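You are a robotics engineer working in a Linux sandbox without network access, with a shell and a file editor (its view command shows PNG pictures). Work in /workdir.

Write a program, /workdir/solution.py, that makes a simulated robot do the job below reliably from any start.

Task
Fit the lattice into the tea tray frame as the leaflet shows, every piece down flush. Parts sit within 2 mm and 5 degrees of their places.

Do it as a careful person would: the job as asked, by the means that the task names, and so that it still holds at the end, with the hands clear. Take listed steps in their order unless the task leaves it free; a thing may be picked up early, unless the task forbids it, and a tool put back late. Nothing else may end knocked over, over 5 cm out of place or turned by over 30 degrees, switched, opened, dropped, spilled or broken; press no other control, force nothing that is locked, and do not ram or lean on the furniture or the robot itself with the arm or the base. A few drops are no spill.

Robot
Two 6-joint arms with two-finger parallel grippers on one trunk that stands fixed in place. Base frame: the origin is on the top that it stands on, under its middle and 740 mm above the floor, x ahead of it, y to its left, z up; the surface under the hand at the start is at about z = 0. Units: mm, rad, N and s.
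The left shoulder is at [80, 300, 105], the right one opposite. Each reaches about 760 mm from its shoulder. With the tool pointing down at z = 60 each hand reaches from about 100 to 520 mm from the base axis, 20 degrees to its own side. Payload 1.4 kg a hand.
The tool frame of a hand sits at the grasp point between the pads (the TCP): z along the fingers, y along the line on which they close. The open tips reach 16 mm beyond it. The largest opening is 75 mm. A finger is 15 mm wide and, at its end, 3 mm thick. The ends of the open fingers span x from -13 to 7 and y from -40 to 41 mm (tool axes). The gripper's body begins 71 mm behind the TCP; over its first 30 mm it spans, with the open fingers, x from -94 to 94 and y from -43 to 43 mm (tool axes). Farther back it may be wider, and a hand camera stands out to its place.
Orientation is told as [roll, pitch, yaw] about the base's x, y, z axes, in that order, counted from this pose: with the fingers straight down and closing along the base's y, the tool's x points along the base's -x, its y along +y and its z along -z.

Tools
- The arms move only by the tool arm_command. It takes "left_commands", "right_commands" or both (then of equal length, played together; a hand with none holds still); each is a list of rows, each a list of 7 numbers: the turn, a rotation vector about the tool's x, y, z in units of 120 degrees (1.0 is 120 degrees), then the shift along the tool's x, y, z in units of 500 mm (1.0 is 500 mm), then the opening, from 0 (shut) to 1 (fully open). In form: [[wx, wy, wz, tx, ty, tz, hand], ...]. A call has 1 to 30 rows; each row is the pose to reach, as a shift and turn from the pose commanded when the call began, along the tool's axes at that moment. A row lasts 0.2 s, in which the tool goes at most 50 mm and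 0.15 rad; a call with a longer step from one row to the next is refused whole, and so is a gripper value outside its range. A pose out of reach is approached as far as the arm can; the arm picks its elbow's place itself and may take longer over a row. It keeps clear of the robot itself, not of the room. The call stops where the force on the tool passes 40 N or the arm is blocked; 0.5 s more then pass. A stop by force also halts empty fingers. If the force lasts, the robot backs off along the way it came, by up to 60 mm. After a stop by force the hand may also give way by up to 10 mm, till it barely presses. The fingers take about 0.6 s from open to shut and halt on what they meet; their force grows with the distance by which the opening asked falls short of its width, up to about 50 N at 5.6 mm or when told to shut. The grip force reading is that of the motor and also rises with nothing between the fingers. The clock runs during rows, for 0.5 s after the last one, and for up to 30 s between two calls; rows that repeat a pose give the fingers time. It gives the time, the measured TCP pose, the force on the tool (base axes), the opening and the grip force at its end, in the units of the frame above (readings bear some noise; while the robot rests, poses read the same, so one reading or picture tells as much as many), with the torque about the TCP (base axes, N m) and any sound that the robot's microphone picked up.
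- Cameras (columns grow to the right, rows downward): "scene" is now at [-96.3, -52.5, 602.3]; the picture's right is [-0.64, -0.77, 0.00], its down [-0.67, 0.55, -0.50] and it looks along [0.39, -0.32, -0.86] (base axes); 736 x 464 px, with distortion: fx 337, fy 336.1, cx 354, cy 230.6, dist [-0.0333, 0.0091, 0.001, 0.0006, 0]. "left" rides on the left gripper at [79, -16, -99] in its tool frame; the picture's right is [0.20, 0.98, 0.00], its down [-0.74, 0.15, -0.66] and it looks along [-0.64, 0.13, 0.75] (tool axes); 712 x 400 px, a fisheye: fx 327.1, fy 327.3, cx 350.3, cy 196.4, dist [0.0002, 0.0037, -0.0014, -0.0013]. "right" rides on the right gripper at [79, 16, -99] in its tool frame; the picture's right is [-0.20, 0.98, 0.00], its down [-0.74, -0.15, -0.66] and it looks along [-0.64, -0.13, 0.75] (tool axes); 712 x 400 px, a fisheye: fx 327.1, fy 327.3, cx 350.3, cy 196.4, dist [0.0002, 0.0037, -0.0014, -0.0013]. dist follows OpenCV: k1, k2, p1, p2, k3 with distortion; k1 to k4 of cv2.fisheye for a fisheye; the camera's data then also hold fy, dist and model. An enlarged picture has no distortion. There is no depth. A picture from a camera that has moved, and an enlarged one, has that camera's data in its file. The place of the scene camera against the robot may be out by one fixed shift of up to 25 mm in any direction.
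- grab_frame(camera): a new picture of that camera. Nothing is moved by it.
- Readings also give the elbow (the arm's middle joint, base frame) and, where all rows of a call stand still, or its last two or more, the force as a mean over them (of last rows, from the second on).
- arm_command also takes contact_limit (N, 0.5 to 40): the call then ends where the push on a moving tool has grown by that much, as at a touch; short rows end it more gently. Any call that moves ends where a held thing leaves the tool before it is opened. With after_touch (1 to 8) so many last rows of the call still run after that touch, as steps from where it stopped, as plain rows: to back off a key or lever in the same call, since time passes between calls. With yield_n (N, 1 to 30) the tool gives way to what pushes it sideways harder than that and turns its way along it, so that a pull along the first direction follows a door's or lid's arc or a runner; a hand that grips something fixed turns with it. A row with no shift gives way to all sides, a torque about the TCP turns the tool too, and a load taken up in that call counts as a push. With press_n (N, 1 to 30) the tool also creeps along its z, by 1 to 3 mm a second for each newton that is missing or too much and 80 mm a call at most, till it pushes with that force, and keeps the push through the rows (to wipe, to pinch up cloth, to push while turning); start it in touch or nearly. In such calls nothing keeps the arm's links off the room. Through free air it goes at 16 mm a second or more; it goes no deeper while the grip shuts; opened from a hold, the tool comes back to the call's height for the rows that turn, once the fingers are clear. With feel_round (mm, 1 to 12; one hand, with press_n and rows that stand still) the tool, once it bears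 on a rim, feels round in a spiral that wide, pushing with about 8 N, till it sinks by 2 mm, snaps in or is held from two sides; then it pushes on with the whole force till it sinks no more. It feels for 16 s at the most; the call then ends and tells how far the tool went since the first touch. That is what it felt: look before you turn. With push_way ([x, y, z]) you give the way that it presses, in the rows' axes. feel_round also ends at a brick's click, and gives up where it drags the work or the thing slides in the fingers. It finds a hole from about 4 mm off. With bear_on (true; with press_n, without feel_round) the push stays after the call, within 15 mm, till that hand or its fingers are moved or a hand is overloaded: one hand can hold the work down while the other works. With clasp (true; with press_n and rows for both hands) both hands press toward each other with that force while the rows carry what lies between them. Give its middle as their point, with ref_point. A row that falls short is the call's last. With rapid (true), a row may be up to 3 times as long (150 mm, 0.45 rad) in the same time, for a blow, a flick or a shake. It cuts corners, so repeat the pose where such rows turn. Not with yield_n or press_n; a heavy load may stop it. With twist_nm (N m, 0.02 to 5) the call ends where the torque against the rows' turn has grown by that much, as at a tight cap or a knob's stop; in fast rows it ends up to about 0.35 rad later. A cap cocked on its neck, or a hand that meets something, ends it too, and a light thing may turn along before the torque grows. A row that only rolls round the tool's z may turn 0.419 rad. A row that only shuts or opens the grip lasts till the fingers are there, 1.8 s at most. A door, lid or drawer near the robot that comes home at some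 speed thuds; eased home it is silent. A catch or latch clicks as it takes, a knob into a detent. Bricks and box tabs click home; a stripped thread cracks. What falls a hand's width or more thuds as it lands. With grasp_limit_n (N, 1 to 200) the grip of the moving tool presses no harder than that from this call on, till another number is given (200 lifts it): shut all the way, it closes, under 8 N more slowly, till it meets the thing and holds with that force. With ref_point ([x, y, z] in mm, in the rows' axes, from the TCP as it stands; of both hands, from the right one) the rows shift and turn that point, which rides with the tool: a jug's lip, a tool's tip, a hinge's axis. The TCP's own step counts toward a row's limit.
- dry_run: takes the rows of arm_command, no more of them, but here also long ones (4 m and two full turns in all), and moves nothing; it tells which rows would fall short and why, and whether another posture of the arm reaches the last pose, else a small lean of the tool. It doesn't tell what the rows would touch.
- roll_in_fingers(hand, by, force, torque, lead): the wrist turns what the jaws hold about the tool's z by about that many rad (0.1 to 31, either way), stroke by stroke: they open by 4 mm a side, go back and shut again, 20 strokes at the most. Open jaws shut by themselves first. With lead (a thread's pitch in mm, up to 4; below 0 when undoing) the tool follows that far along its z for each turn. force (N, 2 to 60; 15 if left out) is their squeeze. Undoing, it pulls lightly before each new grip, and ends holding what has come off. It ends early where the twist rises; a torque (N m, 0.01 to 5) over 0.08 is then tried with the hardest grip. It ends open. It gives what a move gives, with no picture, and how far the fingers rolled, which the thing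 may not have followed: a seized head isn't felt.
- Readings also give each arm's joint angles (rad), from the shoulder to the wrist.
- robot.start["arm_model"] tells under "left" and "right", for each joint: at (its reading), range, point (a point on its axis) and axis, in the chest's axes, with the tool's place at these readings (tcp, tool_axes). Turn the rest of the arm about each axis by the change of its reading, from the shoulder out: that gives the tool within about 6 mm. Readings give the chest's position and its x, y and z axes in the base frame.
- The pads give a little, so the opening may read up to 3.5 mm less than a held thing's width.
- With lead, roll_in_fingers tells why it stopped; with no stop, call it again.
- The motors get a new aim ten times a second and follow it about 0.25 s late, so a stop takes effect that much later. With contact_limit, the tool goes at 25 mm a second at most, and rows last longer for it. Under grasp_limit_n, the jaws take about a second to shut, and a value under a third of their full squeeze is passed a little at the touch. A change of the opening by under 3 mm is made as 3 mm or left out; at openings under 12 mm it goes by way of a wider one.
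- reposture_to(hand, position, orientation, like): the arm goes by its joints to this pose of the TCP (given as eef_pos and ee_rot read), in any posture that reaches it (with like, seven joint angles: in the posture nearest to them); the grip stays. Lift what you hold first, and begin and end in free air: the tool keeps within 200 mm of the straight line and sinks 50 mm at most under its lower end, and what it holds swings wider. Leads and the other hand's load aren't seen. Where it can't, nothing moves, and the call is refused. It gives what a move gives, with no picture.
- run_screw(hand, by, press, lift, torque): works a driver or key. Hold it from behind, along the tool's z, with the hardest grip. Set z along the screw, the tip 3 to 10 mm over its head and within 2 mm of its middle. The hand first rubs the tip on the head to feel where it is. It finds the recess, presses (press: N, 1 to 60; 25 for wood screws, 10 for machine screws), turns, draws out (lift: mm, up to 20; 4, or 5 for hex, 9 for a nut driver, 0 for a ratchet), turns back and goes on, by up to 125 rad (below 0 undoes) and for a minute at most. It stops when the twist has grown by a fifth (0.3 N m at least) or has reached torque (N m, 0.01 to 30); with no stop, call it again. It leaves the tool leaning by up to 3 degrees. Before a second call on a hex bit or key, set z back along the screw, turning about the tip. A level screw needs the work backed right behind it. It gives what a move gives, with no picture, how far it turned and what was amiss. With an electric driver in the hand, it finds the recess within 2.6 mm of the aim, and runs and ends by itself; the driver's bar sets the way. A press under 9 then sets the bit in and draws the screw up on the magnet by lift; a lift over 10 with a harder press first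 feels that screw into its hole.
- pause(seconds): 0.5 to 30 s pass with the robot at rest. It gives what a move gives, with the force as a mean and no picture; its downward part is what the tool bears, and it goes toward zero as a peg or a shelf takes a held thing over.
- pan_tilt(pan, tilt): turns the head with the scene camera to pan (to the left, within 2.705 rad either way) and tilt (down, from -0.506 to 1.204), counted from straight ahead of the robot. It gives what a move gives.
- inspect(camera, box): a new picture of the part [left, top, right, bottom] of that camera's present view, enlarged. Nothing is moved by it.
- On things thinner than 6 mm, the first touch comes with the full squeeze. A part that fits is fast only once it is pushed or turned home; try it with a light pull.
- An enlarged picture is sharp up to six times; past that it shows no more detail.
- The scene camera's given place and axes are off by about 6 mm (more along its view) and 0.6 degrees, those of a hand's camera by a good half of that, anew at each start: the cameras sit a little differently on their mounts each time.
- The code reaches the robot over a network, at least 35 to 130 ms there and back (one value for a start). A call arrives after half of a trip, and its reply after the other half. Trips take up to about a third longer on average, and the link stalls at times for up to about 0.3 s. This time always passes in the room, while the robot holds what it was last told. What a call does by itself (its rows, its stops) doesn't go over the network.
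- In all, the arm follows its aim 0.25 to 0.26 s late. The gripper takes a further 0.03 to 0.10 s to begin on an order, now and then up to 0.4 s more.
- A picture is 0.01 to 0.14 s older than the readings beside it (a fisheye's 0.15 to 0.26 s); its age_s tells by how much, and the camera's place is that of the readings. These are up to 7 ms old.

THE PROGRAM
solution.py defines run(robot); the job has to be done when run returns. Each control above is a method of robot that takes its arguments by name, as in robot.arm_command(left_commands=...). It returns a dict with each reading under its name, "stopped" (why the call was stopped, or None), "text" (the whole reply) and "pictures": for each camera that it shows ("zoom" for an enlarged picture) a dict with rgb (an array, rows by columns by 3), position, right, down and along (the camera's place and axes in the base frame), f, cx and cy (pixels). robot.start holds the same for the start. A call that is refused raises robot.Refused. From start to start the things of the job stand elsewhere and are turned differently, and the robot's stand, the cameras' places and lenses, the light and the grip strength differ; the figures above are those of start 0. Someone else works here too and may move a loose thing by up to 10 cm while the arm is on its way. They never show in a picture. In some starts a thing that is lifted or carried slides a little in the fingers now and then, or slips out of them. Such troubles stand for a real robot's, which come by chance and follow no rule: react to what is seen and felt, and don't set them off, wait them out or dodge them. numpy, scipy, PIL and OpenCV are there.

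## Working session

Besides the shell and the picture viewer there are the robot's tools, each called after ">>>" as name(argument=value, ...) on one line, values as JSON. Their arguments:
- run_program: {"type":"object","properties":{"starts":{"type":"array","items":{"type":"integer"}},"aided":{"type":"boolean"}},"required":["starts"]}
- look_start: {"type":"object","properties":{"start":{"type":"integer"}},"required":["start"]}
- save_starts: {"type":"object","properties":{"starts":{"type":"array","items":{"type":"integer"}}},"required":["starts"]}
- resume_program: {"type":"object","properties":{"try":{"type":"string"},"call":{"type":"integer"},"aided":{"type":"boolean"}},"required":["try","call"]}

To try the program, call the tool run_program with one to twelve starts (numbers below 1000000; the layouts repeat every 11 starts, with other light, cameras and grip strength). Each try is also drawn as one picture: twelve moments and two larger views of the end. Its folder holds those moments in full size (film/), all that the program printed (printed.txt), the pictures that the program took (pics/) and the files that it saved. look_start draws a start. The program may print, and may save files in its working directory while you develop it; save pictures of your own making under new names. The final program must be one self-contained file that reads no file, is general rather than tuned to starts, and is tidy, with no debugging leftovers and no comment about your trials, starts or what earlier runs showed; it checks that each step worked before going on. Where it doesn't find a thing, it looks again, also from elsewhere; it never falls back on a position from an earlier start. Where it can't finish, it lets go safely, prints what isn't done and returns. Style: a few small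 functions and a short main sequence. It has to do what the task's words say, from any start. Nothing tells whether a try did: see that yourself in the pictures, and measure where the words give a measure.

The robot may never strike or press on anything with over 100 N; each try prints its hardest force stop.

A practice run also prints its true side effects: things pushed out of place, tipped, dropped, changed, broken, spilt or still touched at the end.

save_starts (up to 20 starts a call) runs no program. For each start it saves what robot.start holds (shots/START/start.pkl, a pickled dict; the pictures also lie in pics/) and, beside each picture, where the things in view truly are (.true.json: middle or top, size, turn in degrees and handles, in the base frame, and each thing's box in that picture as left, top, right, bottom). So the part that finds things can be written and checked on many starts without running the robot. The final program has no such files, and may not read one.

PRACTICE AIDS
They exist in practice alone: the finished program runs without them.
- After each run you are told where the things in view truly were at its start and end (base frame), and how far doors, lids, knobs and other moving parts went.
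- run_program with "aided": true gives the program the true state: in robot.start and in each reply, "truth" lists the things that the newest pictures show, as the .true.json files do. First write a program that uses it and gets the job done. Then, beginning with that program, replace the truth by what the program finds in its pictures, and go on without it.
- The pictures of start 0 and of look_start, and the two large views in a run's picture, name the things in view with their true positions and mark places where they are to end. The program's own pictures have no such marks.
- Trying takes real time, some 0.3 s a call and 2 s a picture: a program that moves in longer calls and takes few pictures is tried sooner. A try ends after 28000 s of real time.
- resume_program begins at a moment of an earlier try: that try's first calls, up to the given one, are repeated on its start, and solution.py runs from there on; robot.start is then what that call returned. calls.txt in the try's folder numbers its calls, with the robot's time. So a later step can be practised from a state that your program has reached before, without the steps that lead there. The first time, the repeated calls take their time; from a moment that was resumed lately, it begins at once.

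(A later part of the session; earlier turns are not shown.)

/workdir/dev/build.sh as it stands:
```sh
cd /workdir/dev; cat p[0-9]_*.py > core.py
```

View /workdir/pics/m.png

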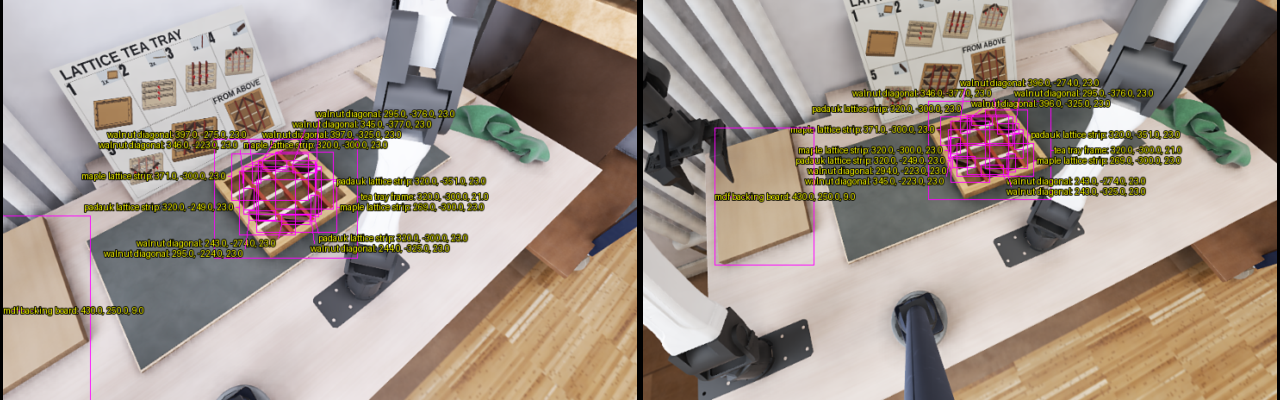

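```bash
cd /workdir && cd dev && sh build.sh; wc -l core.py; sed -n 1,420p core.py
```

```text
1439 core.py
"""Fits the lattice into the tea tray frame: maple strips, padauk strips, far diagonals, near diagonals.

Lengths are in mm and angles in rad. A pose is a 4 x 4 matrix. A piece's x runs along it and its z is up when it stands.
"""
from itertools import product

import cv2
import numpy as np
from scipy.optimize import least_squares
from scipy.spatial import ConvexHull
from scipy.spatial.transform import Rotation

BOARD = 9.0                                  # top of the job board above the table
OUTER, INNER, RIM = 113.5, 97.5, 23.0        # the frame: half widths and height
SLOT_DEPTH, SLOT_WIDTH, PITCH = 6.0, 9.6, 51.0
WIDTH, HEIGHT = 9.0, 18.0                    # section of every piece
LENGTH = {"maple": 206.0, "padauk": 206.0, "walnut": 58.2}
HALF = {kind: np.array([size - 4 * (kind == "walnut"), WIDTH, HEIGHT]) / 2 for kind, size in LENGTH.items()}
LOW, HIGH = 85.0, 125.0                      # heights of travel; at the second, a strip that droops still clears the frame
OPEN, TIP = 75.0, 16.0                       # widest grip; fingertips beyond the TCP
DOWN = np.diag([-1.0, 1.0, -1.0, 1.0])       # the tool with its fingers straight down
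DEG = np.pi / 180


# ---------------------------------------------------------------- poses and shapes

def pose(shift=(0, 0, 0), turn=(0, 0, 0)):
    T = np.eye(4)
    T[:3, :3], T[:3, 3] = Rotation.from_rotvec(turn).as_matrix(), shift
    return T


def six(T):
    """Shift and rotation vector of a pose."""
    return np.r_[T[:3, 3], Rotation.from_matrix(T[:3, :3]).as_rotvec()]


def unsix(x):
    return pose(x[:3], x[3:6])


inv = np.linalg.inv


def apply(T, points):
    return np.asarray(points, float) @ T[:3, :3].T + T[:3, 3]


def unit(v):
    return v / (np.linalg.norm(v, axis=-1, keepdims=True) + 1e-12)


def alike(A, B, shift, turn):
    return (abs(six(inv(A) @ B)) < np.repeat((shift, turn), 3)).all()


def heading(T):
    return np.arctan2(T[1, 0], T[0, 0])


def carry_over(T):
    """Takes a small motion told in a frame to the same motion told in the frame's parent."""
    R, A = T[:3, :3], np.zeros((6, 6))
    A[:3, :3] = A[3:, 3:] = R
    A[:3, 3:] = np.cross(T[:3, 3], R.T).T
    return A


def spread(*sigmas):
    """Covariance of a pose from three shifts (mm) and three turns (degrees)."""
    return np.diag((np.array(sigmas) * [1, 1, 1, DEG, DEG, DEG]) ** 2)


def hull(points):
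    """The half spaces of a convex solid."""
    return np.unique(ConvexHull(points).equations.round(6), axis=0)


def corners(low, high):
    return np.array([[x, y, z] for x in (low[0], high[0]) for y in (low[1], high[1]) for z in (low[2], high[2])], float)


def ring(points):
    return list(zip(points, np.roll(points, -1, axis=0)))


class Shape:
    """Points along a thing's edges with their directions, and the convex solids that it is made of."""

    def __init__(self, edges, solids, step=1.5):
        self.edges, points, along = edges, [], []
        for a, b in edges:
            size = np.linalg.norm(np.subtract(b, a))
            if size > 3:
                f = np.linspace(1.2 / size, 1 - 1.2 / size, max(3, min(int(size / step), 60)))
                points.append(np.outer(1 - f, a) + np.outer(f, b))
                along.append(np.tile(unit(np.subtract(b, a)), (len(f), 1)))
        self.points, self.along = np.vstack(points), np.vstack(along)
        self.corners = np.vstack(solids)
        self.solids = [hull(s) for s in solids]


def strip_shape(notch_side):
    """A strip with its three notches in the top (1) or the bottom (-1)."""
    end, w, h, gap, bevel = LENGTH["maple"] / 2, WIDTH / 2, HEIGHT / 2, SLOT_WIDTH / 2, 0.8
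    stops = [-end] + [k * PITCH + s * gap for k in (-1, 0, 1) for s in (-1, 1)] + [end]
    side = [(end, bevel - h), (end - bevel, -h), (bevel - end, -h), (-end, bevel - h)]
    solids = [corners((-end, -w, -h), (end, w, 0))]
    for a, b in zip(stops[::2], stops[1::2]):
        side += [(a, 0)] * (a > -end) + [(a, h - bevel), (a + bevel, h), (b - bevel, h), (b, h - bevel)] + [(b, 0)] * (b < end)
        solids.append(corners((a, -w, -1), (b, w, h)))
    flip = np.array([1, 1, notch_side])
    left, right = (np.array([(x, y, z) for x, z in side]) * flip for y in (w, -w))
    across = [(a, b) for a, b in zip(left, right) if abs(a[2]) < h]
    return Shape(ring(left) + ring(right) + across, [s * flip for s in solids])


def diagonal_shape():
    """A bar with pointed ends, bevelled round its top and bottom."""
    def outline(inset, z):
        end, w = LENGTH["walnut"] / 2 - inset * np.sqrt(2), WIDTH / 2 - inset
        return np.array([(end, 0, z), (end - w, w, z), (w - end, w, z), (-end, 0, z), (w - end, -w, z), (end - w, -w, z)])
    h = HEIGHT / 2
    top, bottom = outline(0, h - 1), outline(0, 1 - h)
    return Shape(ring(top) + ring(bottom) + list(zip(top, bottom)),
                 [np.vstack([top, bottom, outline(1, h), outline(1, -h)])], step=1.0)


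def frame_shape(strips=()):
    """The edges in the plane of the frame's top, which holds its origin, with strips at these poses in it."""
    gap, edges, walls = SLOT_WIDTH / 2, [], []
    stops = [-INNER] + [k * PITCH + s * gap for k in (-1, 0, 1) for s in (-1, 1)] + [INNER]
    spans = list(zip(stops[::2], stops[1::2]))
    for quarter in range(4):
        Q = pose(turn=(0, 0, quarter * np.pi / 2))
        side = [[(OUTER, -OUTER, 0), (OUTER, OUTER, 0)]] + [[(INNER, a, 0), (INNER, b, 0)] for a, b in spans]
        for y in (-PITCH, 0, PITCH):
            if not any(abs(apply(inv(T) @ Q, (INNER, y, 0))[1]) < 1 for T in strips):
                slot = [(INNER + x, y + s * gap, 0) for x, s in ((0, -1), (SLOT_DEPTH, -1), (SLOT_DEPTH, 1), (0, 1))]
                side += list(zip(slot, slot[1:]))
        edges += list(apply(Q, side))
        walls.append(apply(Q, corners((INNER + SLOT_DEPTH, -OUTER, -RIM), (OUTER, OUTER, 0))))
    for T in strips:
        edges += list(apply(T, [[(x, s * WIDTH / 2, HEIGHT / 2) for x in span] for span in spans for s in (-1, 1)]))
    return Shape(edges, walls, step=2.5)


SHAPES = {"maple": strip_shape(1), "padauk": strip_shape(-1), "walnut": diagonal_shape(), "frame": frame_shape()}


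FINGER = [(TIP, -7, 3), (0, -15, 6.5), (-10, -25, 9), (-40, -60, 21), (-62, -92, 24)]    # z, rear edge's x, thickness


def gripper_parts(opening):
    """Corner points of the convex parts of the fingers and the gripper's body, in the tool's frame."""
    parts = [corners((-94, -46, -110), (12, 46, -62))]
    for side in (-1, 1):
        cuts = [[(x, side * (opening / 2 + y), z) for x in (rear, 6 - z / 16) for y in (0, thick)]
                for z, rear, thick in FINGER]
        parts += [np.array(a + b) for a, b in zip(cuts, cuts[1:])]
    return parts


def gripper_skin(opening):
    """Points on those faces of the gripper and its camera that may touch something, in the tool's frame."""
    z = np.array([16, 14, 12, 9, 6, 3, 0, -4, -8, -14, -20, -28, -36, -45, -54, -62])
    rear, thick = (np.interp(-z, [-cut[0] for cut in FINGER], [cut[k] for cut in FINGER]) for k in (1, 2))
    fingers = [np.c_[rear + f * (6 - z / 16 - rear), side * (opening / 2 + outer * thick), z]
               for f, side, outer in product(np.linspace(0, 1, 5), (-1, 1), (0, 1))]
    body = list(product(np.linspace(-94, 12, 9), np.linspace(-46, 46, 9), [-66]))
    return np.vstack(fingers + [body, corners((62, 0, -114), (94, 32, -84))])


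def hidden(points, eye, solids, margin=0.0):
    """Which of the points cannot be seen from the eye; the solids are grown by the margin."""
    blocked = np.zeros(len(points), bool)
    for planes in solids:
        start = planes[:, :3] @ eye + planes[:, 3] - margin
        rate = (points - eye) @ planes[:, :3].T
        t = -start / np.where(abs(rate) < 1e-9, 1e-9, rate)
        enter = np.where(rate <= -1e-9, t, 0).max(1)
        leave = np.where(rate > -1e-9, t, 1).min(1)
        blocked |= enter < np.minimum(leave, 1)
    return blocked


def box_faces(half, spacing):
    """Points spread over a box's faces, and the outward area that each of them stands for."""
    points, areas = [], []
    for axis in range(3):
        long, short = sorted({0, 1, 2} - {axis}, key=lambda k: -half[k])
        area = 4 * half[long] * half[short]
        k = np.arange(int(area / spacing ** 2) + 4)
        for side in (-1, 1):
            face = np.full((len(k), 3), float(side))
            face[:, long], face[:, short] = (2 * k + 1) / len(k) - 1, 2 * ((k * 0.618034 + 0.31) % 1) - 1
            points.append(face * half)
            areas.append(np.tile(np.eye(3)[axis] * side * area / len(k), (len(k), 1)))
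    return np.vstack(points), np.vstack(areas)


class Block:
    """An upright box that stands on the table."""

    def __init__(self, T, half_length, half_width, top):
        self.T, self.half, self.top = pose((*T[:2, 3], 0), (0, 0, heading(T))), np.array([half_length, half_width]), top

    def own(self, points):
        return (points[..., :2] - self.T[:2, 3]) @ self.T[:2, :2]

    def beyond(self, points):
        """How far points lie outside the block, seen from above."""
        return (abs(self.own(points)) - self.half).max(-1)


class Piece:
    """A piece that is not fitted yet, with the views that show it and the tool poses at it that are out of reach."""

    def __init__(self, kind, T, views=()):
        self.kind, self.T, self.views, self.refused = kind, T, list(views), []

    def unrolled(self):
        """Its pose turned about its length till z is as high as can be, and its width and height in that pose."""
        across = unit(np.cross((0, 0, 1), self.T[:3, 0]))
        T = self.T.copy()
        T[:3, 1], T[:3, 2] = across, np.cross(T[:3, 0], across)
        return (T, *np.ptp(apply(inv(T) @ self.T, SHAPES[self.kind].corners), axis=0)[1:])

    def upright(self):
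        return abs(self.T[2, 1]) < 0.3

    def block(self):
        level = pose(self.T[:3, 3], (0, 0, heading(self.T)))
        x, y, z = apply(inv(level) @ self.T, SHAPES[self.kind].corners).max(0)
        return Block(level, x, y, self.T[2, 3] + z)


# ---------------------------------------------------------------- pictures

class View:
    """A picture with its camera; `told` is the camera's pose as the robot tells it."""

    def __init__(self, picture):
        self.rgb = np.asarray(picture["rgb"], np.uint8)
        self.model, self.dist = picture.get("model"), np.asarray(picture.get("dist", np.zeros(5)), float)
        self.focal = np.array([picture["f"], picture.get("fy", picture["f"])])
        self.middle = np.array([picture["cx"], picture["cy"]])
        self.told = np.eye(4)
        axes = np.c_[picture["right"], picture["down"], picture["along"]]
        self.told[:3, :3], self.told[:3, 3] = Rotation.from_matrix(axes).as_matrix(), picture["position"]
        self.camera = self.told
        self.covers = []                     # (pose in the camera's frame, solids) of what stands in the way
        r, g, b = np.moveaxis(cv2.GaussianBlur(np.float32(self.rgb), (0, 0), 0.6), 2, 0)
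        self.tones = np.dstack([(r + g + b) / 3, r - g, g - b])

    def pixels(self, points):
        """Where points of the camera's frame show."""
        x, y, z = np.moveaxis(points, -1, 0)
        k = self.dist
        if self.model == "fisheye":
            r = np.hypot(x, y) + 1e-9
            angle = np.arctan2(r, z)
            scale = angle * np.polyval([k[3], k[2], k[1], k[0], 1], angle ** 2) / r
            x, y = x * scale, y * scale
        else:
            x, y = x / np.maximum(z, 1), y / np.maximum(z, 1)
            r2 = np.minimum(x * x + y * y, 2.5)
            scale = np.polyval([k[4], k[1], k[0], 1], r2)
            x, y = (x * scale + 2 * k[2] * x * y + k[3] * (r2 + 2 * x * x),
                    y * scale + 2 * k[3] * x * y + k[2] * (r2 + 2 * y * y))
        return np.stack([x, y], -1) * self.focal + self.middle

    def rays(self, pixels):
        """Unit directions, in the camera's frame, of pixels."""
        flat = ((np.asarray(pixels, float) - self.middle) / self.focal).reshape(-1, 1, 2)
        undo = cv2.fisheye.undistortPoints if self.model == "fisheye" else cv2.undistortPoints
        flat = undo(flat, np.eye(3), self.dist).reshape(-1, 2)
        return unit(np.c_[flat, np.ones(len(flat))])

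    def inside(self, pixels, margin=3):
        size = np.array(self.rgb.shape[1::-1])
        ok = ((pixels >= margin) & (pixels <= size - 1 - margin)).all(-1)
        if self.model == "fisheye":
            ok &= np.linalg.norm(pixels - self.middle, axis=-1) < 0.48 * size[0] - margin
        return ok

    def shows(self, points):
        """Which points of the camera's frame lie in the picture with nothing known in front of them."""
        ok = self.inside(self.pixels(points)) & (points[:, 2] > 10)
        for T, solids, margin in self.covers:
            back = inv(T)
            ok[ok] = ~hidden(apply(back, points[ok]), back[:3, 3], solids, margin)
        return ok


def sample(image, pixels):
    return cv2.remap(np.asarray(image, np.float32), np.float32(pixels), None, cv2.INTER_LINEAR, borderMode=cv2.BORDER_REPLICATE)


def edge_profiles(view, shape, T, reach, step):
    """For a shape's edge points in sight: how their pixels move with its pose, and the contrast across each edge."""
    points = apply(T, shape.points)
    ok = view.shows(points)
    ok[ok] = ~hidden(shape.points[ok], inv(T)[:3, 3], shape.solids, -0.12)
    if ok.sum() < 12:
        return None
    own, points = shape.points[ok], points[ok]
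    at = view.pixels(points)
    slope = np.stack([view.pixels(points + 0.01 * axis) - at for axis in T[:3, :3].T], -1) / 0.01
    along = unit(np.einsum("nij,nj->ni", slope, shape.along[ok]))
    across = np.c_[-along[:, 1], along[:, 0]]
    gain = np.einsum("ni,nij->nj", across, slope)
    offsets = np.arange(-reach - 1, reach + 1.01, step)
    line = at[:, None] + offsets[None, :, None] * across[:, None]
    tones = sum(sample(view.tones, line + k * along[:, None]) for k in (-1.2, 0, 1.2)) / 3
    k = int(round(1 / step))
    contrast = np.linalg.norm(tones[:, 2 * k:] - tones[:, :-2 * k], axis=-1) * view.inside(line[:, k:-k], 1)
    return np.c_[gain, np.cross(own, gain)], offsets[k:-k], contrast, ok


def search_edges(view, shape, T, guess, cov, rng):
    """The pose near T, within the doubt about the guess, that lays the most edge points on edges."""
    root = np.linalg.cholesky(cov)
    found = edge_profiles(view, shape, T, 70, 1.0)
    if found is None:
        return T
    keep = rng.permutation(len(found[0]))[:350]
    J, offsets, contrast = found[0][keep] @ root, found[1], found[2][keep]
    worth = np.minimum(contrast / 25, 1).astype(np.float32)
    here = np.linalg.solve(root, six(inv(guess) @ T))
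    tries = np.vstack([np.zeros(6), rng.normal(size=(2500, 6)) * 1.2 - here])
    rows = np.arange(len(J))
    blur = max(1.0, np.sqrt(np.median((J ** 2).sum(1))) / 3)
    for _ in range(14):
        grown = cv2.dilate(worth, np.ones((1, 2 * int(blur / 2) + 1)))
        soft = cv2.GaussianBlur(grown, (0, 0), blur / 2 + 0.3, sigmaY=0.01)
        at = np.clip(np.rint(tries @ J.T - offsets[0]), 0, len(offsets) - 1).astype(int)
        score = soft[rows, at].mean(1) - 0.003 * ((tries + here) ** 2).sum(1)
        best = tries[np.argsort(-score)[:60]]
        shake = np.linalg.cholesky(inv(np.eye(6) + J.T @ J / (len(J) * blur ** 2)))
        tries = np.vstack([best, np.repeat(best, 12, 0) + rng.normal(size=(720, 6)) @ shake.T * 0.7])
        blur = max(1.0, blur * 0.8)
    return T @ unsix(root @ best[0])


class Fit:
    """A shape's pose in a camera's frame, its covariance, and the share of its edge points that lie on edges."""

    def __init__(self, T, cov, share=0.0, count=0):
        self.T, self.cov, self.share, self.count = T, cov, share, count


def fit_edges(view, shape, guess, cov, searches=1):
    """Fits a shape to the picture, from a guess of its pose in the camera's frame with that covariance."""
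    T, rng, prior = guess, np.random.default_rng(0), inv(cov)
    for _ in range(searches):
        T = search_edges(view, shape, T, guess, cov, rng)
    for reach in (4, 3, 2, 2):
        found = edge_profiles(view, shape, T, reach + 2, 0.25)
        if found is None:
            return Fit(guess, cov)
        J, offsets, contrast, _ = found
        peak = np.pad((contrast[:, 1:-1] >= contrast[:, :-2]) & (contrast[:, 1:-1] > contrast[:, 2:]), ((0, 0), (1, 1)))
        rated = peak * contrast * np.exp(-0.5 * (offsets / reach) ** 2) * (abs(offsets) <= reach + 1)
        best = rated.argmax(1)
        strength = (peak * contrast)[np.arange(len(J)), best]
        near = np.exp(-0.5 * (offsets - offsets[best, None]) ** 2 / 0.8 ** 2) * contrast ** 2 + 1e-9
        seen = near @ offsets / near.sum(1)
        trust = np.clip((strength - 4) / 14, 0, 1)
        here, x = six(inv(guess) @ T), np.zeros(6)
        for _ in range(5):
            weight = trust / (1 + ((seen - J @ x) / (0.2 * reach)) ** 2) ** 2
            info = prior + (J.T * weight) @ J
            x = np.linalg.solve(info, J.T @ (weight * seen) - prior @ here)
        T = T @ unsix(x)
    on_edge = (abs(seen - J @ x) < 1.0) & (strength > 7)
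    return Fit(T, inv(info), on_edge.mean(), len(J))


# ---------------------------------------------------------------- the arm

def between(A, B, f):
    T = A @ pose(turn=f * six(inv(A) @ B)[3:])
    T[:3, 3] = A[:3, 3] + f * (B[:3, 3] - A[:3, 3])
    return T


def lifted(T, by):
    return pose((0, 0, by)) @ T


def tool_at(place, yaw, pitch=0.0):
    """The tool pointing down; a pitch above zero raises the camera's side."""
    return pose(place, (0, 0, yaw)) @ DOWN @ pose(turn=(0, pitch, 0))


def leant(T, foot, degrees):
    """T turned about its own place so that fingers that point down come to point away from the arm's foot."""
    x, y = unit(T[:2, 3] - foot)
    return pose(T[:3, 3], np.array([y, -x, 0]) * degrees * DEG) @ pose(-T[:3, 3]) @ T


class Arm:
    """The right arm. Its poses are true ones: the readings are corrected by the errors that calibrate() finds."""

    # joint offsets (6), sag of the joints (4), height and lean of the stand (3), place of the camera on the hand (6)
    DOUBT = np.r_[np.full(6, 2.5 * DEG), np.full(4, 1.2 * DEG), 3, DEG, DEG, np.full(3, 4.0), np.full(3, 0.4 * DEG)]

    def __init__(self, robot):
        self.robot, self.state = robot, robot.start
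        model, used = robot.start["arm_model"]["right"], [0, 1, 3, 4, 5, 6]
        self.used, self.zero, self.range = used, np.array(model["at"])[used], np.array(model["range"])[used]
        self.axes = unit(np.array(model["axis"])[used])
        self.pivots = np.array(model["point"])[used] + robot.start["chest position"]
        self.base = self.pivots[0, :2]
        self.home = self.told()
        self.mount = inv(self.home) @ View(robot.start["pictures"]["right"]).told
        self.errors = np.zeros(len(self.DOUBT))
        self.aim, self.opening, self.level = self.home, OPEN, LOW
```

```bash
cd /workdir/dev && sed -n 420,900p core.py
```

```text
    # kinematics

    def told(self):
        turn = Rotation.from_euler("xyz", self.state["right_ee_rot"]).as_rotvec()
        return pose(self.state["right_eef_pos"], turn) @ DOWN

    def joints(self):
        return np.array(self.state["right_joint angles"])[self.used]

    def width(self):
        return self.state["right_grip_width"]

    def chain(self, q):
        """The tool's pose at these joint angles, and each joint's axis and pivot."""
        R, p, axes, pivots = np.eye(3), np.zeros(3), [], []
        for turn, axis, pivot in zip(Rotation.from_rotvec(self.axes * (q - self.zero)[:, None]).as_matrix(), self.axes, self.pivots):
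            axes.append(R @ axis)
            pivots.append(R @ pivot + p)
            R = R @ turn
            p = pivots[-1] - R @ pivot
        return np.block([[R, p[:, None]], [np.eye(4)[3:]]]) @ self.home, np.array(axes), np.array(pivots)

    def true_pose(self, q, errors):
        T, axes, pivots = self.chain(q)
        levers = (np.cross(apply(T, (-30, 0, -80)) - pivots, (0, 0, -1)) * axes).sum(1) / 300
        bent = q + errors[:6] + np.r_[0, errors[6:10], 0] * levers
        return pose((0, 0, errors[10]), (errors[11], errors[12], 0)) @ self.chain(bent)[0]

    def remainder(self):
        """What the pose reading has beyond the rounded joint readings."""
        return inv(self.chain(self.joints())[0]) @ self.told()

    def hand(self):
        return self.true_pose(self.joints(), self.errors) @ self.remainder()

    def camera_on_hand(self, errors=None):
        return unsix((self.errors if errors is None else errors)[13:]) @ self.mount

    def solve(self, target):
        """Joint angles that bring the tool to the target, and how far they stay inside their ranges."""
        out = apply(target, (-44, 0, -120))[:2] - self.base
        bearing, yaw = np.arctan2(out[1], out[0]), np.arctan2(-target[0, 1], target[1, 1])
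        q = np.array([bearing, 0.3, 1.6, 1.2, np.pi / 2, (bearing - yaw + np.pi) % (2 * np.pi) - np.pi])
        for _ in range(25):
            T, (_, axes, pivots) = self.true_pose(q, self.errors), self.chain(q)
            miss = np.r_[(target - T)[:3, 3] / 200, six(target @ inv(T))[3:]]
            if abs(miss).max() < 1e-4:
                return q, min((q - self.range[:, 0]).min(), (self.range[:, 1] - q).min())
            J = np.c_[np.cross(axes, T[:3, 3] - pivots) / 200, axes].T
            step = np.linalg.solve(J.T @ J + 1e-4 * np.eye(6), J.T @ miss)
            q = q + step * min(1, 0.5 / abs(step).max())
        return q, -1.0

    def reading_for(self, target):
        rest = self.remainder()
        return self.chain(self.solve(target @ inv(rest))[0])[0] @ rest

    # moves

    def rows(self, readings, opening):
        """Command rows for these readings; their turns run on smoothly past half a turn."""
        rows, turn = [], np.zeros(3)
        for T in readings:
            shift, short = np.split(six(inv(self.aim) @ T), 2)
            turn = min((short, short - 2 * np.pi * unit(short)), key=lambda way: np.linalg.norm(way - turn))
            rows.append([*(turn / (120 * DEG)).tolist(), *(shift / 500).tolist(), float(opening / OPEN)])
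        return rows

    def play(self, readings, stride=40.0, hold=0, **options):
        """Leads the aim through these readings, at most a stride a row. Tells whether nothing stopped it."""
        path, last = [], self.aim
        for T in readings:
            x = six(inv(last) @ T)
            n = int(max(np.linalg.norm(x[:3]) / stride, np.linalg.norm(x[3:]) / 0.13)) + 1
            path += [between(last, T, (k + 1) / n) for k in range(n)]
            last = T
        path += [last] * hold
        for part in np.array_split(np.array(path), (len(path) - 1) // 22 + 1):
            self.state = self.robot.arm_command(right_commands=self.rows(part, self.opening), **options)
            self.aim = part[-1]
            if self.state["stopped"] or "right hand out of reach" in self.state["text"]:
                self.aim = self.told()
                return False
        return True

    def lead(self, *targets, **options):
        """Leads the aim through these poses, whatever the tool touches and however far it trails."""
        return self.play([self.reading_for(T) for T in targets], **options)

    def settle(self, target, within=0.8, tries=3, stride=40.0):
        """Goes straight to a pose in free air and corrects what the soft joints leave short."""
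        for _ in range(tries):
            miss = six(inv(self.hand()) @ target)
            if np.linalg.norm(miss[:3]) < within and np.linalg.norm(miss[3:]) < within / 100:
                break
            self.aim = self.told()
            if not self.lead(target, stride=stride, hold=1):
                return False
        return True

    def grip(self, opening, **options):
        self.opening = float(np.clip(opening, 0, OPEN))
        self.play([self.aim], hold=2, **options)

    def eased(self, T):
        """T with the fingers turned away from the arm's foot, as far as the wrist needs it to get there."""
        return next((L for L in (leant(T, self.base, lean) for lean in range(0, 25, 3)) if self.solve(L)[1] > 0.06), T)

    def rise(self, by):
        self.aim = self.told()
        self.lead(self.eased(lifted(self.hand(), by)), stride=8)

    def way_out(self, T):
        """Poses that lead from T up to the height of travel and to an easy distance from the arm's foot."""
        out = T[:2, 3] - self.base
        radius = np.linalg.norm(out)
        clear = pose((*unit(out) * (np.clip(radius, 215, 410) - radius), max(0, self.level - T[2, 3]))) @ T
        return [self.eased(lifted(T, self.level - 15 - T[2, 3])) if T[2, 3] < self.level - 15 else T, self.eased(clear)]

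    def route(self, target):
        """Readings that lead up, round the arm's foot and down to the target."""
        leave, arrive = self.way_out(self.hand()), self.way_out(target)[::-1]
        (qa, _), (qb, _) = self.solve(leave[-1]), self.solve(arrive[0])
        path = [self.reading_for(T) for T in leave + arrive + [target]]
        n = int(abs(qb - qa).max() / 0.11) + 1
        across = [self.chain(qa + (qb - qa) * k / n)[0] for k in range(1, n)]
        for k, T in enumerate(across, 1):
            T[2, 3] = np.interp(k, (0, n), (path[1][2, 3], path[2][2, 3]))
        near = np.linalg.norm((target - self.hand())[:2, 3]) < 70 and alike(self.hand(), target, np.inf, 0.45)
        path = path[:1] + path[3:] if near else path[:2] + across + path[2:]
        return [T for T, before in zip(path, [self.told()] + path) if abs(T - before).max() > 0.02] or path[-1:]

    def travel(self, target, within=1.5):
        self.aim = self.told()
        if self.play(self.route(target), hold=1):
            self.settle(target, within, tries=2)

    def reaches(self, *targets, opening=0):
        """Whether the arm can come in to the first of these poses and go on, well clear of its foot and of the head's post."""
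        if any(self.solve(T)[1] < 0.03 for T in targets):
            return False
        distance, post = min((np.linalg.norm(T[:2, 3] - post), post) for T in targets for post in (tuple(self.base), (0, 0)))
        if distance > 260:
            return True
        path = self.route(targets[0])
        path = path[:-3][::len(path) // 20 + 1] + path[-3:]
        path += [pose((*unit(post - T[:2, 3]) * 7, 0)) @ self.reading_for(T) for T in targets[1:] or targets]
        self.aim = self.told()
        return "every row is in reach" in self.robot.dry_run(right_commands=self.rows(path, opening))["text"]

    # the hand's camera

    def look(self):
        view = View(self.robot.grab_frame(camera="right")["pictures"]["right"])
        view.joints, view.rest, view.opening = self.joints(), self.remainder(), self.width()
        return self.place_view(view)

    def place_view(self, view):
        """Gives a view its true camera pose and the fingers that stand in it."""
        on_hand = self.camera_on_hand()
        view.camera = self.true_pose(view.joints, self.errors) @ view.rest @ on_hand
        view.hand = inv(on_hand)
        view.covers = [(view.hand, [hull(p) for p in gripper_parts(view.opening + 1)], 1.2 if self.errors.any() else 6),
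                       (inv(view.camera) @ pose((*self.base, 0)), [hull(corners((-45, -45, 0), (45, 45, 220)))], 0)]
        return view

    def calibrate(self, sightings, tips, frame):
        """Finds the arm's errors and the frame's pose from fits of the frame and the fingertips' place in the camera."""
        def frame_at(x):
            return pose((x[-3], x[-2], BOARD + RIM), (0, 0, x[-1]))

        def misses(x):
            on_hand = self.camera_on_hand(x[:-3])
            out = [x[:-3] / self.DOUBT]
            if tips is not None:
                out.append((apply(on_hand, tips) - FINGERTIPS) / 0.3)
            for view, fit in sightings:
                hand = self.true_pose(view.joints, x[:-3]) @ view.rest
                A = carry_over(inv(frame) @ hand)
                root = np.linalg.cholesky(fit.cov + A @ spread(0.5, 0.5, 0.5, 0.2, 0.2, 0.2) @ A.T)
                out.append(np.linalg.solve(root, six(inv(hand @ on_hand @ fit.T) @ frame_at(x))))
            return np.concatenate(out)

        start = np.r_[self.errors, frame[:2, 3], heading(frame)]
        x = least_squares(misses, start, x_scale=np.r_[self.DOUBT, 5, 5, DEG], loss="soft_l1", f_scale=2, max_nfev=40).x
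        self.errors = x[:-3]
        return frame_at(x)


FINGERTIPS = np.array([4.5, 0, 15.4])        # midway between the fingers' corners nearest to the camera, in the tool's frame
TIP_SPAN = 3.4                               # how much farther apart than the pads those corners are


def fingertips(view):
    """Midway between the fingers' front corners, in the camera's frame, from a picture with a pale ground behind them."""
    half, found = (view.opening + TIP_SPAN) / 2, []
    for side in (-1, 1):
        at, ahead = view.pixels(apply(view.hand, FINGERTIPS + [(0, side * half, 0), (0, side * half, 1)]))
        grid = at + np.stack(np.meshgrid(*[np.arange(-28, 28, 0.25)] * 2), -1)
        red = sample(view.rgb, grid)[..., 0]
        low, high = np.percentile(red, (2, 60))
        count, labels, stats, _ = cv2.connectedComponentsWithStats((red < (low + high) / 2).astype(np.uint8))
        if count < 2 or high < 1.6 * low:
            return None
        finger = grid[labels == 1 + stats[1:, cv2.CC_STAT_AREA].argmax()]
        reach = finger @ unit(ahead - at)
        end = finger[reach > reach.max() - 1.5].mean(0)
        found.append(view.rays([end])[0])
    apart = view.hand[:3, 1] * 2 * half
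    depths, miss = np.linalg.lstsq(np.c_[-found[0], found[1]], apart, rcond=None)[:2]
    middle = depths @ np.array(found) / 2
    return middle if miss[0] < 4 and np.linalg.norm(middle - apply(view.hand, FINGERTIPS)) < 14 else None


# ---------------------------------------------------------------- finding things by their colours

# Each surface's colour in the shade and in full light, as logs of (lightness, red / green, green / blue),
# and the scatter of the two ratios about the line between them.
COLOURS = {"board": ((3.00, -0.07, -0.07), (4.90, -0.04, -0.015), (0.035, 0.028)),
           "table": ((5.05, 0.10, 0.02), (5.55, 0.03, 0.005), (0.035, 0.018)),
           "frame": ((3.64, 0.50, 0.59), (5.41, 0.12, 0.25), (0.045, 0.040)),
           "maple": ((4.25, 0.16, 0.17), (5.55, 0.04, 0.038), (0.030, 0.020)),
           "padauk": ((3.58, 0.92, 0.26), (4.95, 0.58, 0.17), (0.070, 0.055)),
           "walnut": ((2.90, 0.47, 0.20), (4.90, 0.19, 0.09), (0.056, 0.040))}
CELL = 2.0                                   # of the maps of the table


def likeness(colours, cast):
    """How well colours go with each of the surfaces, under a cast that fades in bright places."""
    colours, out = colours - cast * np.clip(3.35 - colours[..., :1] / 2, 0.5, 1), []
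    for line in COLOURS.values():
        dark, bright, scatter = map(np.float32, line)
        span = bright - dark
        f = np.clip((colours[..., :1] - dark[0]) / span[0], 0, 1)
        miss = (colours - dark - f * span) / np.float32([0.08, *scatter])
        out.append((1 + (miss * miss).sum(-1) / 6) ** -4 / (scatter.prod() * span[0]))
    return np.stack(out, -1)


def paint(view, board):
    """Gives a view each pixel's share of each surface, with none where the robot or the lens's rim is."""
    logs, size = cv2.GaussianBlur(np.log(np.float32(view.rgb) + 12), (0, 0), 0.8), view.rgb.shape[1::-1]
    colours = np.dstack([logs.mean(2), logs[..., 0] - logs[..., 1], logs[..., 1] - logs[..., 2]])
    grid = np.stack(np.meshgrid(*[np.arange(2, n, 4) for n in size]), -1)
    rays = view.rays(grid.reshape(-1, 2))
    free, down = view.shows(rays * 400).reshape(grid.shape[:2]), (rays @ view.camera[:3, :3].T).reshape(*grid.shape[:2], 3)
    some, common = colours[2::4, 2::4][free & (down[..., 2] < -0.7)][::7], weights(board=1, table=1, frame=0.5, rest=0.05)
    casts = np.float32([(0, u, v) for u in np.arange(-0.08, 0.09, 0.02) for v in np.arange(-0.1, 0.11, 0.01)])
    like = likeness(colours, max(casts, key=lambda c: np.log(likeness(some, c) @ common + 0.3).sum() - len(some) * 20 * (c @ c)))
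    if board:
        ground = view.camera[:3, 3] + down * (BOARD - view.camera[2, 3]) / np.minimum(down[..., 2:], -0.01)
        like[..., list(COLOURS).index("table")] *= cv2.resize(np.float32(board.beyond(ground) > -3), size)
    view.seen = np.float32(cv2.erode(cv2.resize(np.uint8(free), size), np.ones((5, 5))))
    view.surfaces = np.float16(like / like.sum(-1, keepdims=True) * view.seen[..., None])
    return view


def weights(**by_surface):
    return np.float32([by_surface.get(name, by_surface.get("rest", 0)) for name in COLOURS])


def plan_of(views, grid, height):
    """Each surface's share among the views that look at the grid's points at this height."""
    points, total = np.dstack([grid, np.full(grid.shape[:2], height)]), 0
    for view in views:
        own = apply(inv(view.camera), points)
        nearness = (250 / np.linalg.norm(own, axis=-1)) ** 3
        total = total + sample(view.surfaces, view.pixels(own)) * nearness[..., None].astype(np.float32)
    return total / (total.sum(-1, keepdims=True) + 0.15)


def match_bars(image, length, width, yaws):
    """For each cell of a map, the best contrast of a bar of this size with its sides and ends, and that bar's yaw."""
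    reach = int(np.hypot(length, width) / 2 / CELL) + 12
    x, y = np.meshgrid(*[np.arange(-reach, reach + 1) * CELL] * 2)
    found = []
    for yaw in yaws:
        past_end = abs(x * np.cos(yaw) + y * np.sin(yaw)) - length / 2
        past_side = abs(y * np.cos(yaw) - x * np.sin(yaw)) - width / 2
        parts = [(past_end < 0) & (past_side < 0), (past_end < 0) & (abs(past_side - 11) < 4), (abs(past_end - 14) < 7) & (past_side < 0)]
        kernel = sum(weight * part / part.sum() for weight, part in zip((1, -0.7, -1), parts))
        found.append(cv2.filter2D(image, -1, kernel, borderType=cv2.BORDER_REPLICATE))
    return np.max(found, 0), np.asarray(yaws)[np.argmax(found, 0)]


def find_frames(views, grid):
    """Rough poses of squares of wood as large as the frame, the likeliest first."""
    wood = plan_of(views, grid, BOARD + RIM / 2) @ weights(frame=1, maple=0.5, padauk=0.5, walnut=0.5)
    contrast, yaws = match_bars(wood, 2 * OUTER, 2 * OUTER, np.arange(-45, 45, 2) * DEG)
    while contrast.max() > 0.2:
        at = np.unravel_index(contrast.argmax(), contrast.shape)
        yield pose((*grid[at], BOARD + RIM), (0, 0, yaws[at]))
        contrast[np.linalg.norm(grid - grid[at], axis=-1) < OUTER] = 0


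def find_board(views, grid):
    """The job board as a block: a dark sheet with a narrow pale border."""
    dark = np.uint8(plan_of(views, grid, BOARD) @ weights(board=1, frame=1) > 0.5)
    dark = cv2.morphologyEx(cv2.morphologyEx(dark, cv2.MORPH_OPEN, np.ones((3, 3))), cv2.MORPH_CLOSE, np.ones((11, 11)))
    _, labels, stats, _ = cv2.connectedComponentsWithStats(dark)
    middle, size, turn = cv2.minAreaRect(np.float32(grid[labels == 1 + stats[1:, cv2.CC_STAT_AREA].argmax()]))
    quarters = round(turn / 90)
    return Block(pose((*middle, 0), (0, 0, (turn - 90 * quarters) * DEG)), *np.roll(size, quarters) / 2 + 3.5, BOARD)


def outline_sums(views, images, kind, poses):
    """For each of a piece's poses, the sum of the images over its outline in the views, in units of solid angle."""
    points, areas = map(np.float32, box_faces(HALF[kind], 4.5 if kind == "walnut" else 6.0))
    total = 0
    for view, image in zip(views, images):
        own = np.float32(inv(view.camera) @ poses)
        turn = own[:, :3, :3].transpose(0, 2, 1)
        at = points @ turn + own[:, None, :3, 3]
        angle = np.maximum(-(at * (areas @ turn)).sum(-1), 0) / (at * at).sum(-1) ** 1.5
        total = total + (sample(image, view.pixels(at)) * angle).sum(1)
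    return total


def climb(rate, sigmas):
    """The place near zero where a function of many places at once is highest, and its value there."""
    rng, middle, root = np.random.default_rng(0), np.zeros(len(sigmas)), np.diag(sigmas)
    for _ in range(10):
        tries = middle + rng.normal(size=(140, len(sigmas))) @ root.T
        best = tries[np.argsort(-rate(tries))[:22]]
        middle, root = best.mean(0), np.linalg.cholesky(np.cov(best.T) + 0.2 * root @ root.T)
    return middle, rate(middle[None])[0]


def colour_share(views, kind, T):
    """How much of a piece's outline in the views has its colour."""
    own = outline_sums(views, [v.surfaces @ weights(**{kind: 1}) for v in views], kind, T[None])[0]
    return own / (outline_sums(views, [v.seen for v in views], kind, T[None])[0] + 1e-3)


def fit_outline(views, kind, guess, bench):
    """The pose near the guess at which a piece covers the most of its own colour.

    Outside the frame, a piece likely rests on the table or the board, level and on one of its faces.
    """
    sights = np.array([outline_sums([v], [v.seen], kind, guess[None])[0] for v in views])
    views, sight = [views[k] for k in np.argsort(-sights)[:7]], np.sort(sights)[-7:].sum() + 1e-4
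    evidence = [v.surfaces @ weights(**{kind: 1}, board=-1, table=-1 + 0.7 * (kind == "maple"), rest=-0.4) for v in views]
    sigmas = np.array([5, 4, 4, 4 / LENGTH[kind] + DEG, 4 / LENGTH[kind] + DEG])
    skin, slope, outside = box_faces(HALF[kind] - 0.3, 5.0)[0], -np.arcsin(guess[2, 0]), not bench.in_frame(guess)

    def poses(x, roll):
        T = np.tile(np.eye(4), (len(x), 1, 1))
        T[:, :3, :3] = Rotation.from_euler("xyz", np.c_[np.full(len(x), roll), x[:, 3:] + (slope, 0)]).as_matrix()
        T[:, :3, 3] = x[:, :3]
        return pose(guess[:3, 3], (0, 0, heading(guess))) @ T

    def rate(x, roll, rarity):
        T = poses(x, roll)
        points = skin @ T[:, :3, :3].transpose(0, 2, 1) + T[:, None, :3, 3]
        gap = (points[..., 2] - BOARD * (bench.board.beyond(points) < -1)).min(1)
        odd = 0.025 * np.clip(abs(gap), 0, 6) + 0.6 * np.clip(abs(T[:, 2, 0]), 0, 0.07)
        return outline_sums(views, evidence, kind, T) / sight - rarity - odd * outside - 0.002 * ((x / sigmas) ** 2).sum(1)

    rolls = {0: 0, 90: 0.02, 45: 0.1, 135: 0.1} if kind == "walnut" else {0: 0, 90: 0.1}
    fits = [(*climb(lambda x: rate(x, roll * DEG, rarity), sigmas), roll) for roll, rarity in rolls.items()]
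    x, _, roll = max(fits, key=lambda fit: fit[1])
    return poses(x[None], roll * DEG)[0]


def find_pieces(views, grid, bench, kind, count):
    """Up to so many loose pieces of a kind, the plainest first."""
    board, seated = bench.board, bench.poses(kind)
    heights = BOARD + (RIM - 2) * (Block(bench.frame, OUTER, OUTER, 0).beyond(grid) < 0)
    plan = plan_of(views, grid, heights) @ weights(**{kind: 1})
    contrast, yaws = match_bars(plan, LENGTH[kind], WIDTH + 2, np.arange(0, np.pi, 7 / LENGTH[kind]))
    contrast *= np.where(abs(board.own(grid)[..., 1]) > board.half[1] + 45, 0.5, 1)
    found = []

    def strike(T, reach):
        contrast[(Block(T, LENGTH[kind] / 2, 0, 0).beyond(grid) < reach) & (abs(np.sin(yaws - heading(T))) < 0.3)] = 0

    for T in seated:
        strike(T, 16)
    for _ in range(count + 12):
        if len(found) == count or contrast.max() < 0.27:
            break
        at = np.unravel_index(contrast.argmax(), contrast.shape)
        guess = pose((*grid[at], heights[at]), (0, 0, yaws[at]))
        T = fit_outline(views, kind, guess, bench)
        apart = [abs(apply(inv(T), S[:3, 3]) / (HALF[kind] + 3)).max() for S in seated + [p.T for p in found]]
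        if colour_share(views, kind, T) > 0.55 and min(apart, default=2) > 1:
            found.append(Piece(kind, T, views))
        strike(guess, 11)
    return found


def end_heights(view, kind, seat):
    """How far a piece's ends stand above its seat: the line along which its top shows as an even band of its colour.

    None if there is no such band.
    """
    f, heights, side = np.linspace(0.15, 0.85, 50), np.arange(-7, 30, 0.5), WIDTH / 2 - 0.5 * (kind == "walnut")
    logs, colour = np.log(cv2.GaussianBlur(np.float32(view.rgb), (0, 0), 0.6) + 12), view.surfaces @ weights(**{kind: 1})

    def along(image, y):
        points = np.stack(np.broadcast_arrays((2 * f[:, None] - 1) * HALF[kind][0], y, HEIGHT / 2 + heights), -1)
        return sample(image, view.pixels(apply(inv(view.camera) @ seat, points)))

    def step(y, reach):
        return np.tanh(np.linalg.norm(along(logs, y - reach) - along(logs, y + reach), axis=-1) / 0.6)

    band = np.mean([along(colour, y) for y in (-2, 0, 2)], 0) * (step(side, 0.8) + step(-side, 0.8) - step(0, 2)) / 2
    ends = np.array(list(product(range(len(heights)), repeat=2)))
    worth = band[np.arange(len(f)), np.rint(ends @ [1 - f, f]).astype(int)].mean(1)
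    return heights[ends[worth.argmax()]] if worth.max() > 0.27 else None


# ---------------------------------------------------------------- where the hand can go

class Bench:
    """What stands on the table: the board, the frame with the pieces seated in it, and the loose pieces."""

    def __init__(self, foot):
        self.foot, self.board, self.frame = foot, None, None
        self.seated, self.loose = [], []     # (kind, place in the frame); pieces

    def poses(self, *kinds):
        return [self.frame @ place for kind, place in self.seated if kind in kinds]

    def frame_shape(self):
        return frame_shape([place for kind, place in self.seated if kind != "walnut"])

    def in_frame(self, T):
        return Block(self.frame, OUTER, OUTER, 0).beyond(T[:3, 3]) < 0

    def things(self, but=None):
        """Blocks for the frame and the pieces."""
        top, wall = self.frame[2, 3], pose(((OUTER + INNER) / 2, 0, 0))
        return ([Block(self.frame, OUTER, OUTER, top - HEIGHT)]
                + [Block(self.frame @ pose(turn=(0, 0, k * np.pi / 2)) @ wall, (OUTER - INNER) / 2, OUTER, top) for k in range(4)]
                + [Block(self.frame @ place, *HALF[kind][:2], top) for kind, place in self.seated]
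                + [piece.block() for piece in self.loose if piece is not but])

    def blocks(self, piece):
        """All that the hand must miss at this piece. Other people's things may lie behind the board and past its ends."""
        (x, y), board = self.board.half, self.board.T
        fences = [Block(board @ pose((x + 225, 0, 0)), 200, 2 * y, 60), Block(board @ pose((x + 275, 0, 0)), 200, 2 * y, 400),
                  Block(board @ pose((0, y + 245, 0)), 2 * x, 200, 35), Block(board @ pose((0, -y - 245, 0)), 2 * x, 200, 35)]
        blocks = ([self.board, Block(pose((*self.foot, 0)), 40, 108, 8)] + self.things(piece)
                  + [fence for fence in fences if fence.beyond(piece.T[:3, 3]) > 12])
        return [block for block in blocks if block.beyond(piece.T[:3, 3]) < 220]


def room(points, blocks):
    """How far the points could move sideways before they meet a block; below zero if they are in one or in the table."""
    if points[:, 2].min() < 0.3:
        return -1.0
    return min(block.beyond(points[points[:, 2] < block.top + 0.3]).min(initial=50) for block in blocks)


def pointing(T, turn, pitch=0, shift=(0, 0, 0)):
    """The tool with its fingertips at T, turned about T's z, shifted, and pointing against that z but for a pitch in degrees."""
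    return T @ pose(turn=(0, 0, turn)) @ tool_at(shift, 0, pitch * DEG) @ pose((0, 0, -TIP))


class Grasp:
    """A way to set the fingers at a piece: about its sides, about its ends, or behind it to push it along."""

    def __init__(self, way, tool, opening, gap, cost, push=np.zeros(3)):
        self.way, self.tool, self.opening, self.gap, self.cost, self.push = way, tool, opening, gap, cost, push

    def rate(self, blocks):
        """Adds to the cost what tightness is worth, and tells whether the hand has room at all."""
        points = apply(self.tool, gripper_skin(self.opening))
        free = min(self.gap, *(room(points + f * self.push, blocks) for f in np.linspace(0, 1, 1 + 6 * self.push.any())))
        self.cost += 20 / max(free, 0.1)
        return free > 1

    def resembles(self, other):
        return other is not None and alike(other.tool, self.tool, 20, 0.35)

    def hover(self, arm, piece):
        """A pose above it from which the camera sees the piece past the fingers."""
        def raised(T):
            return lifted(T, max(piece.block().top + 22, 46) - apply(T, gripper_skin(OPEN))[:, 2].min())
```

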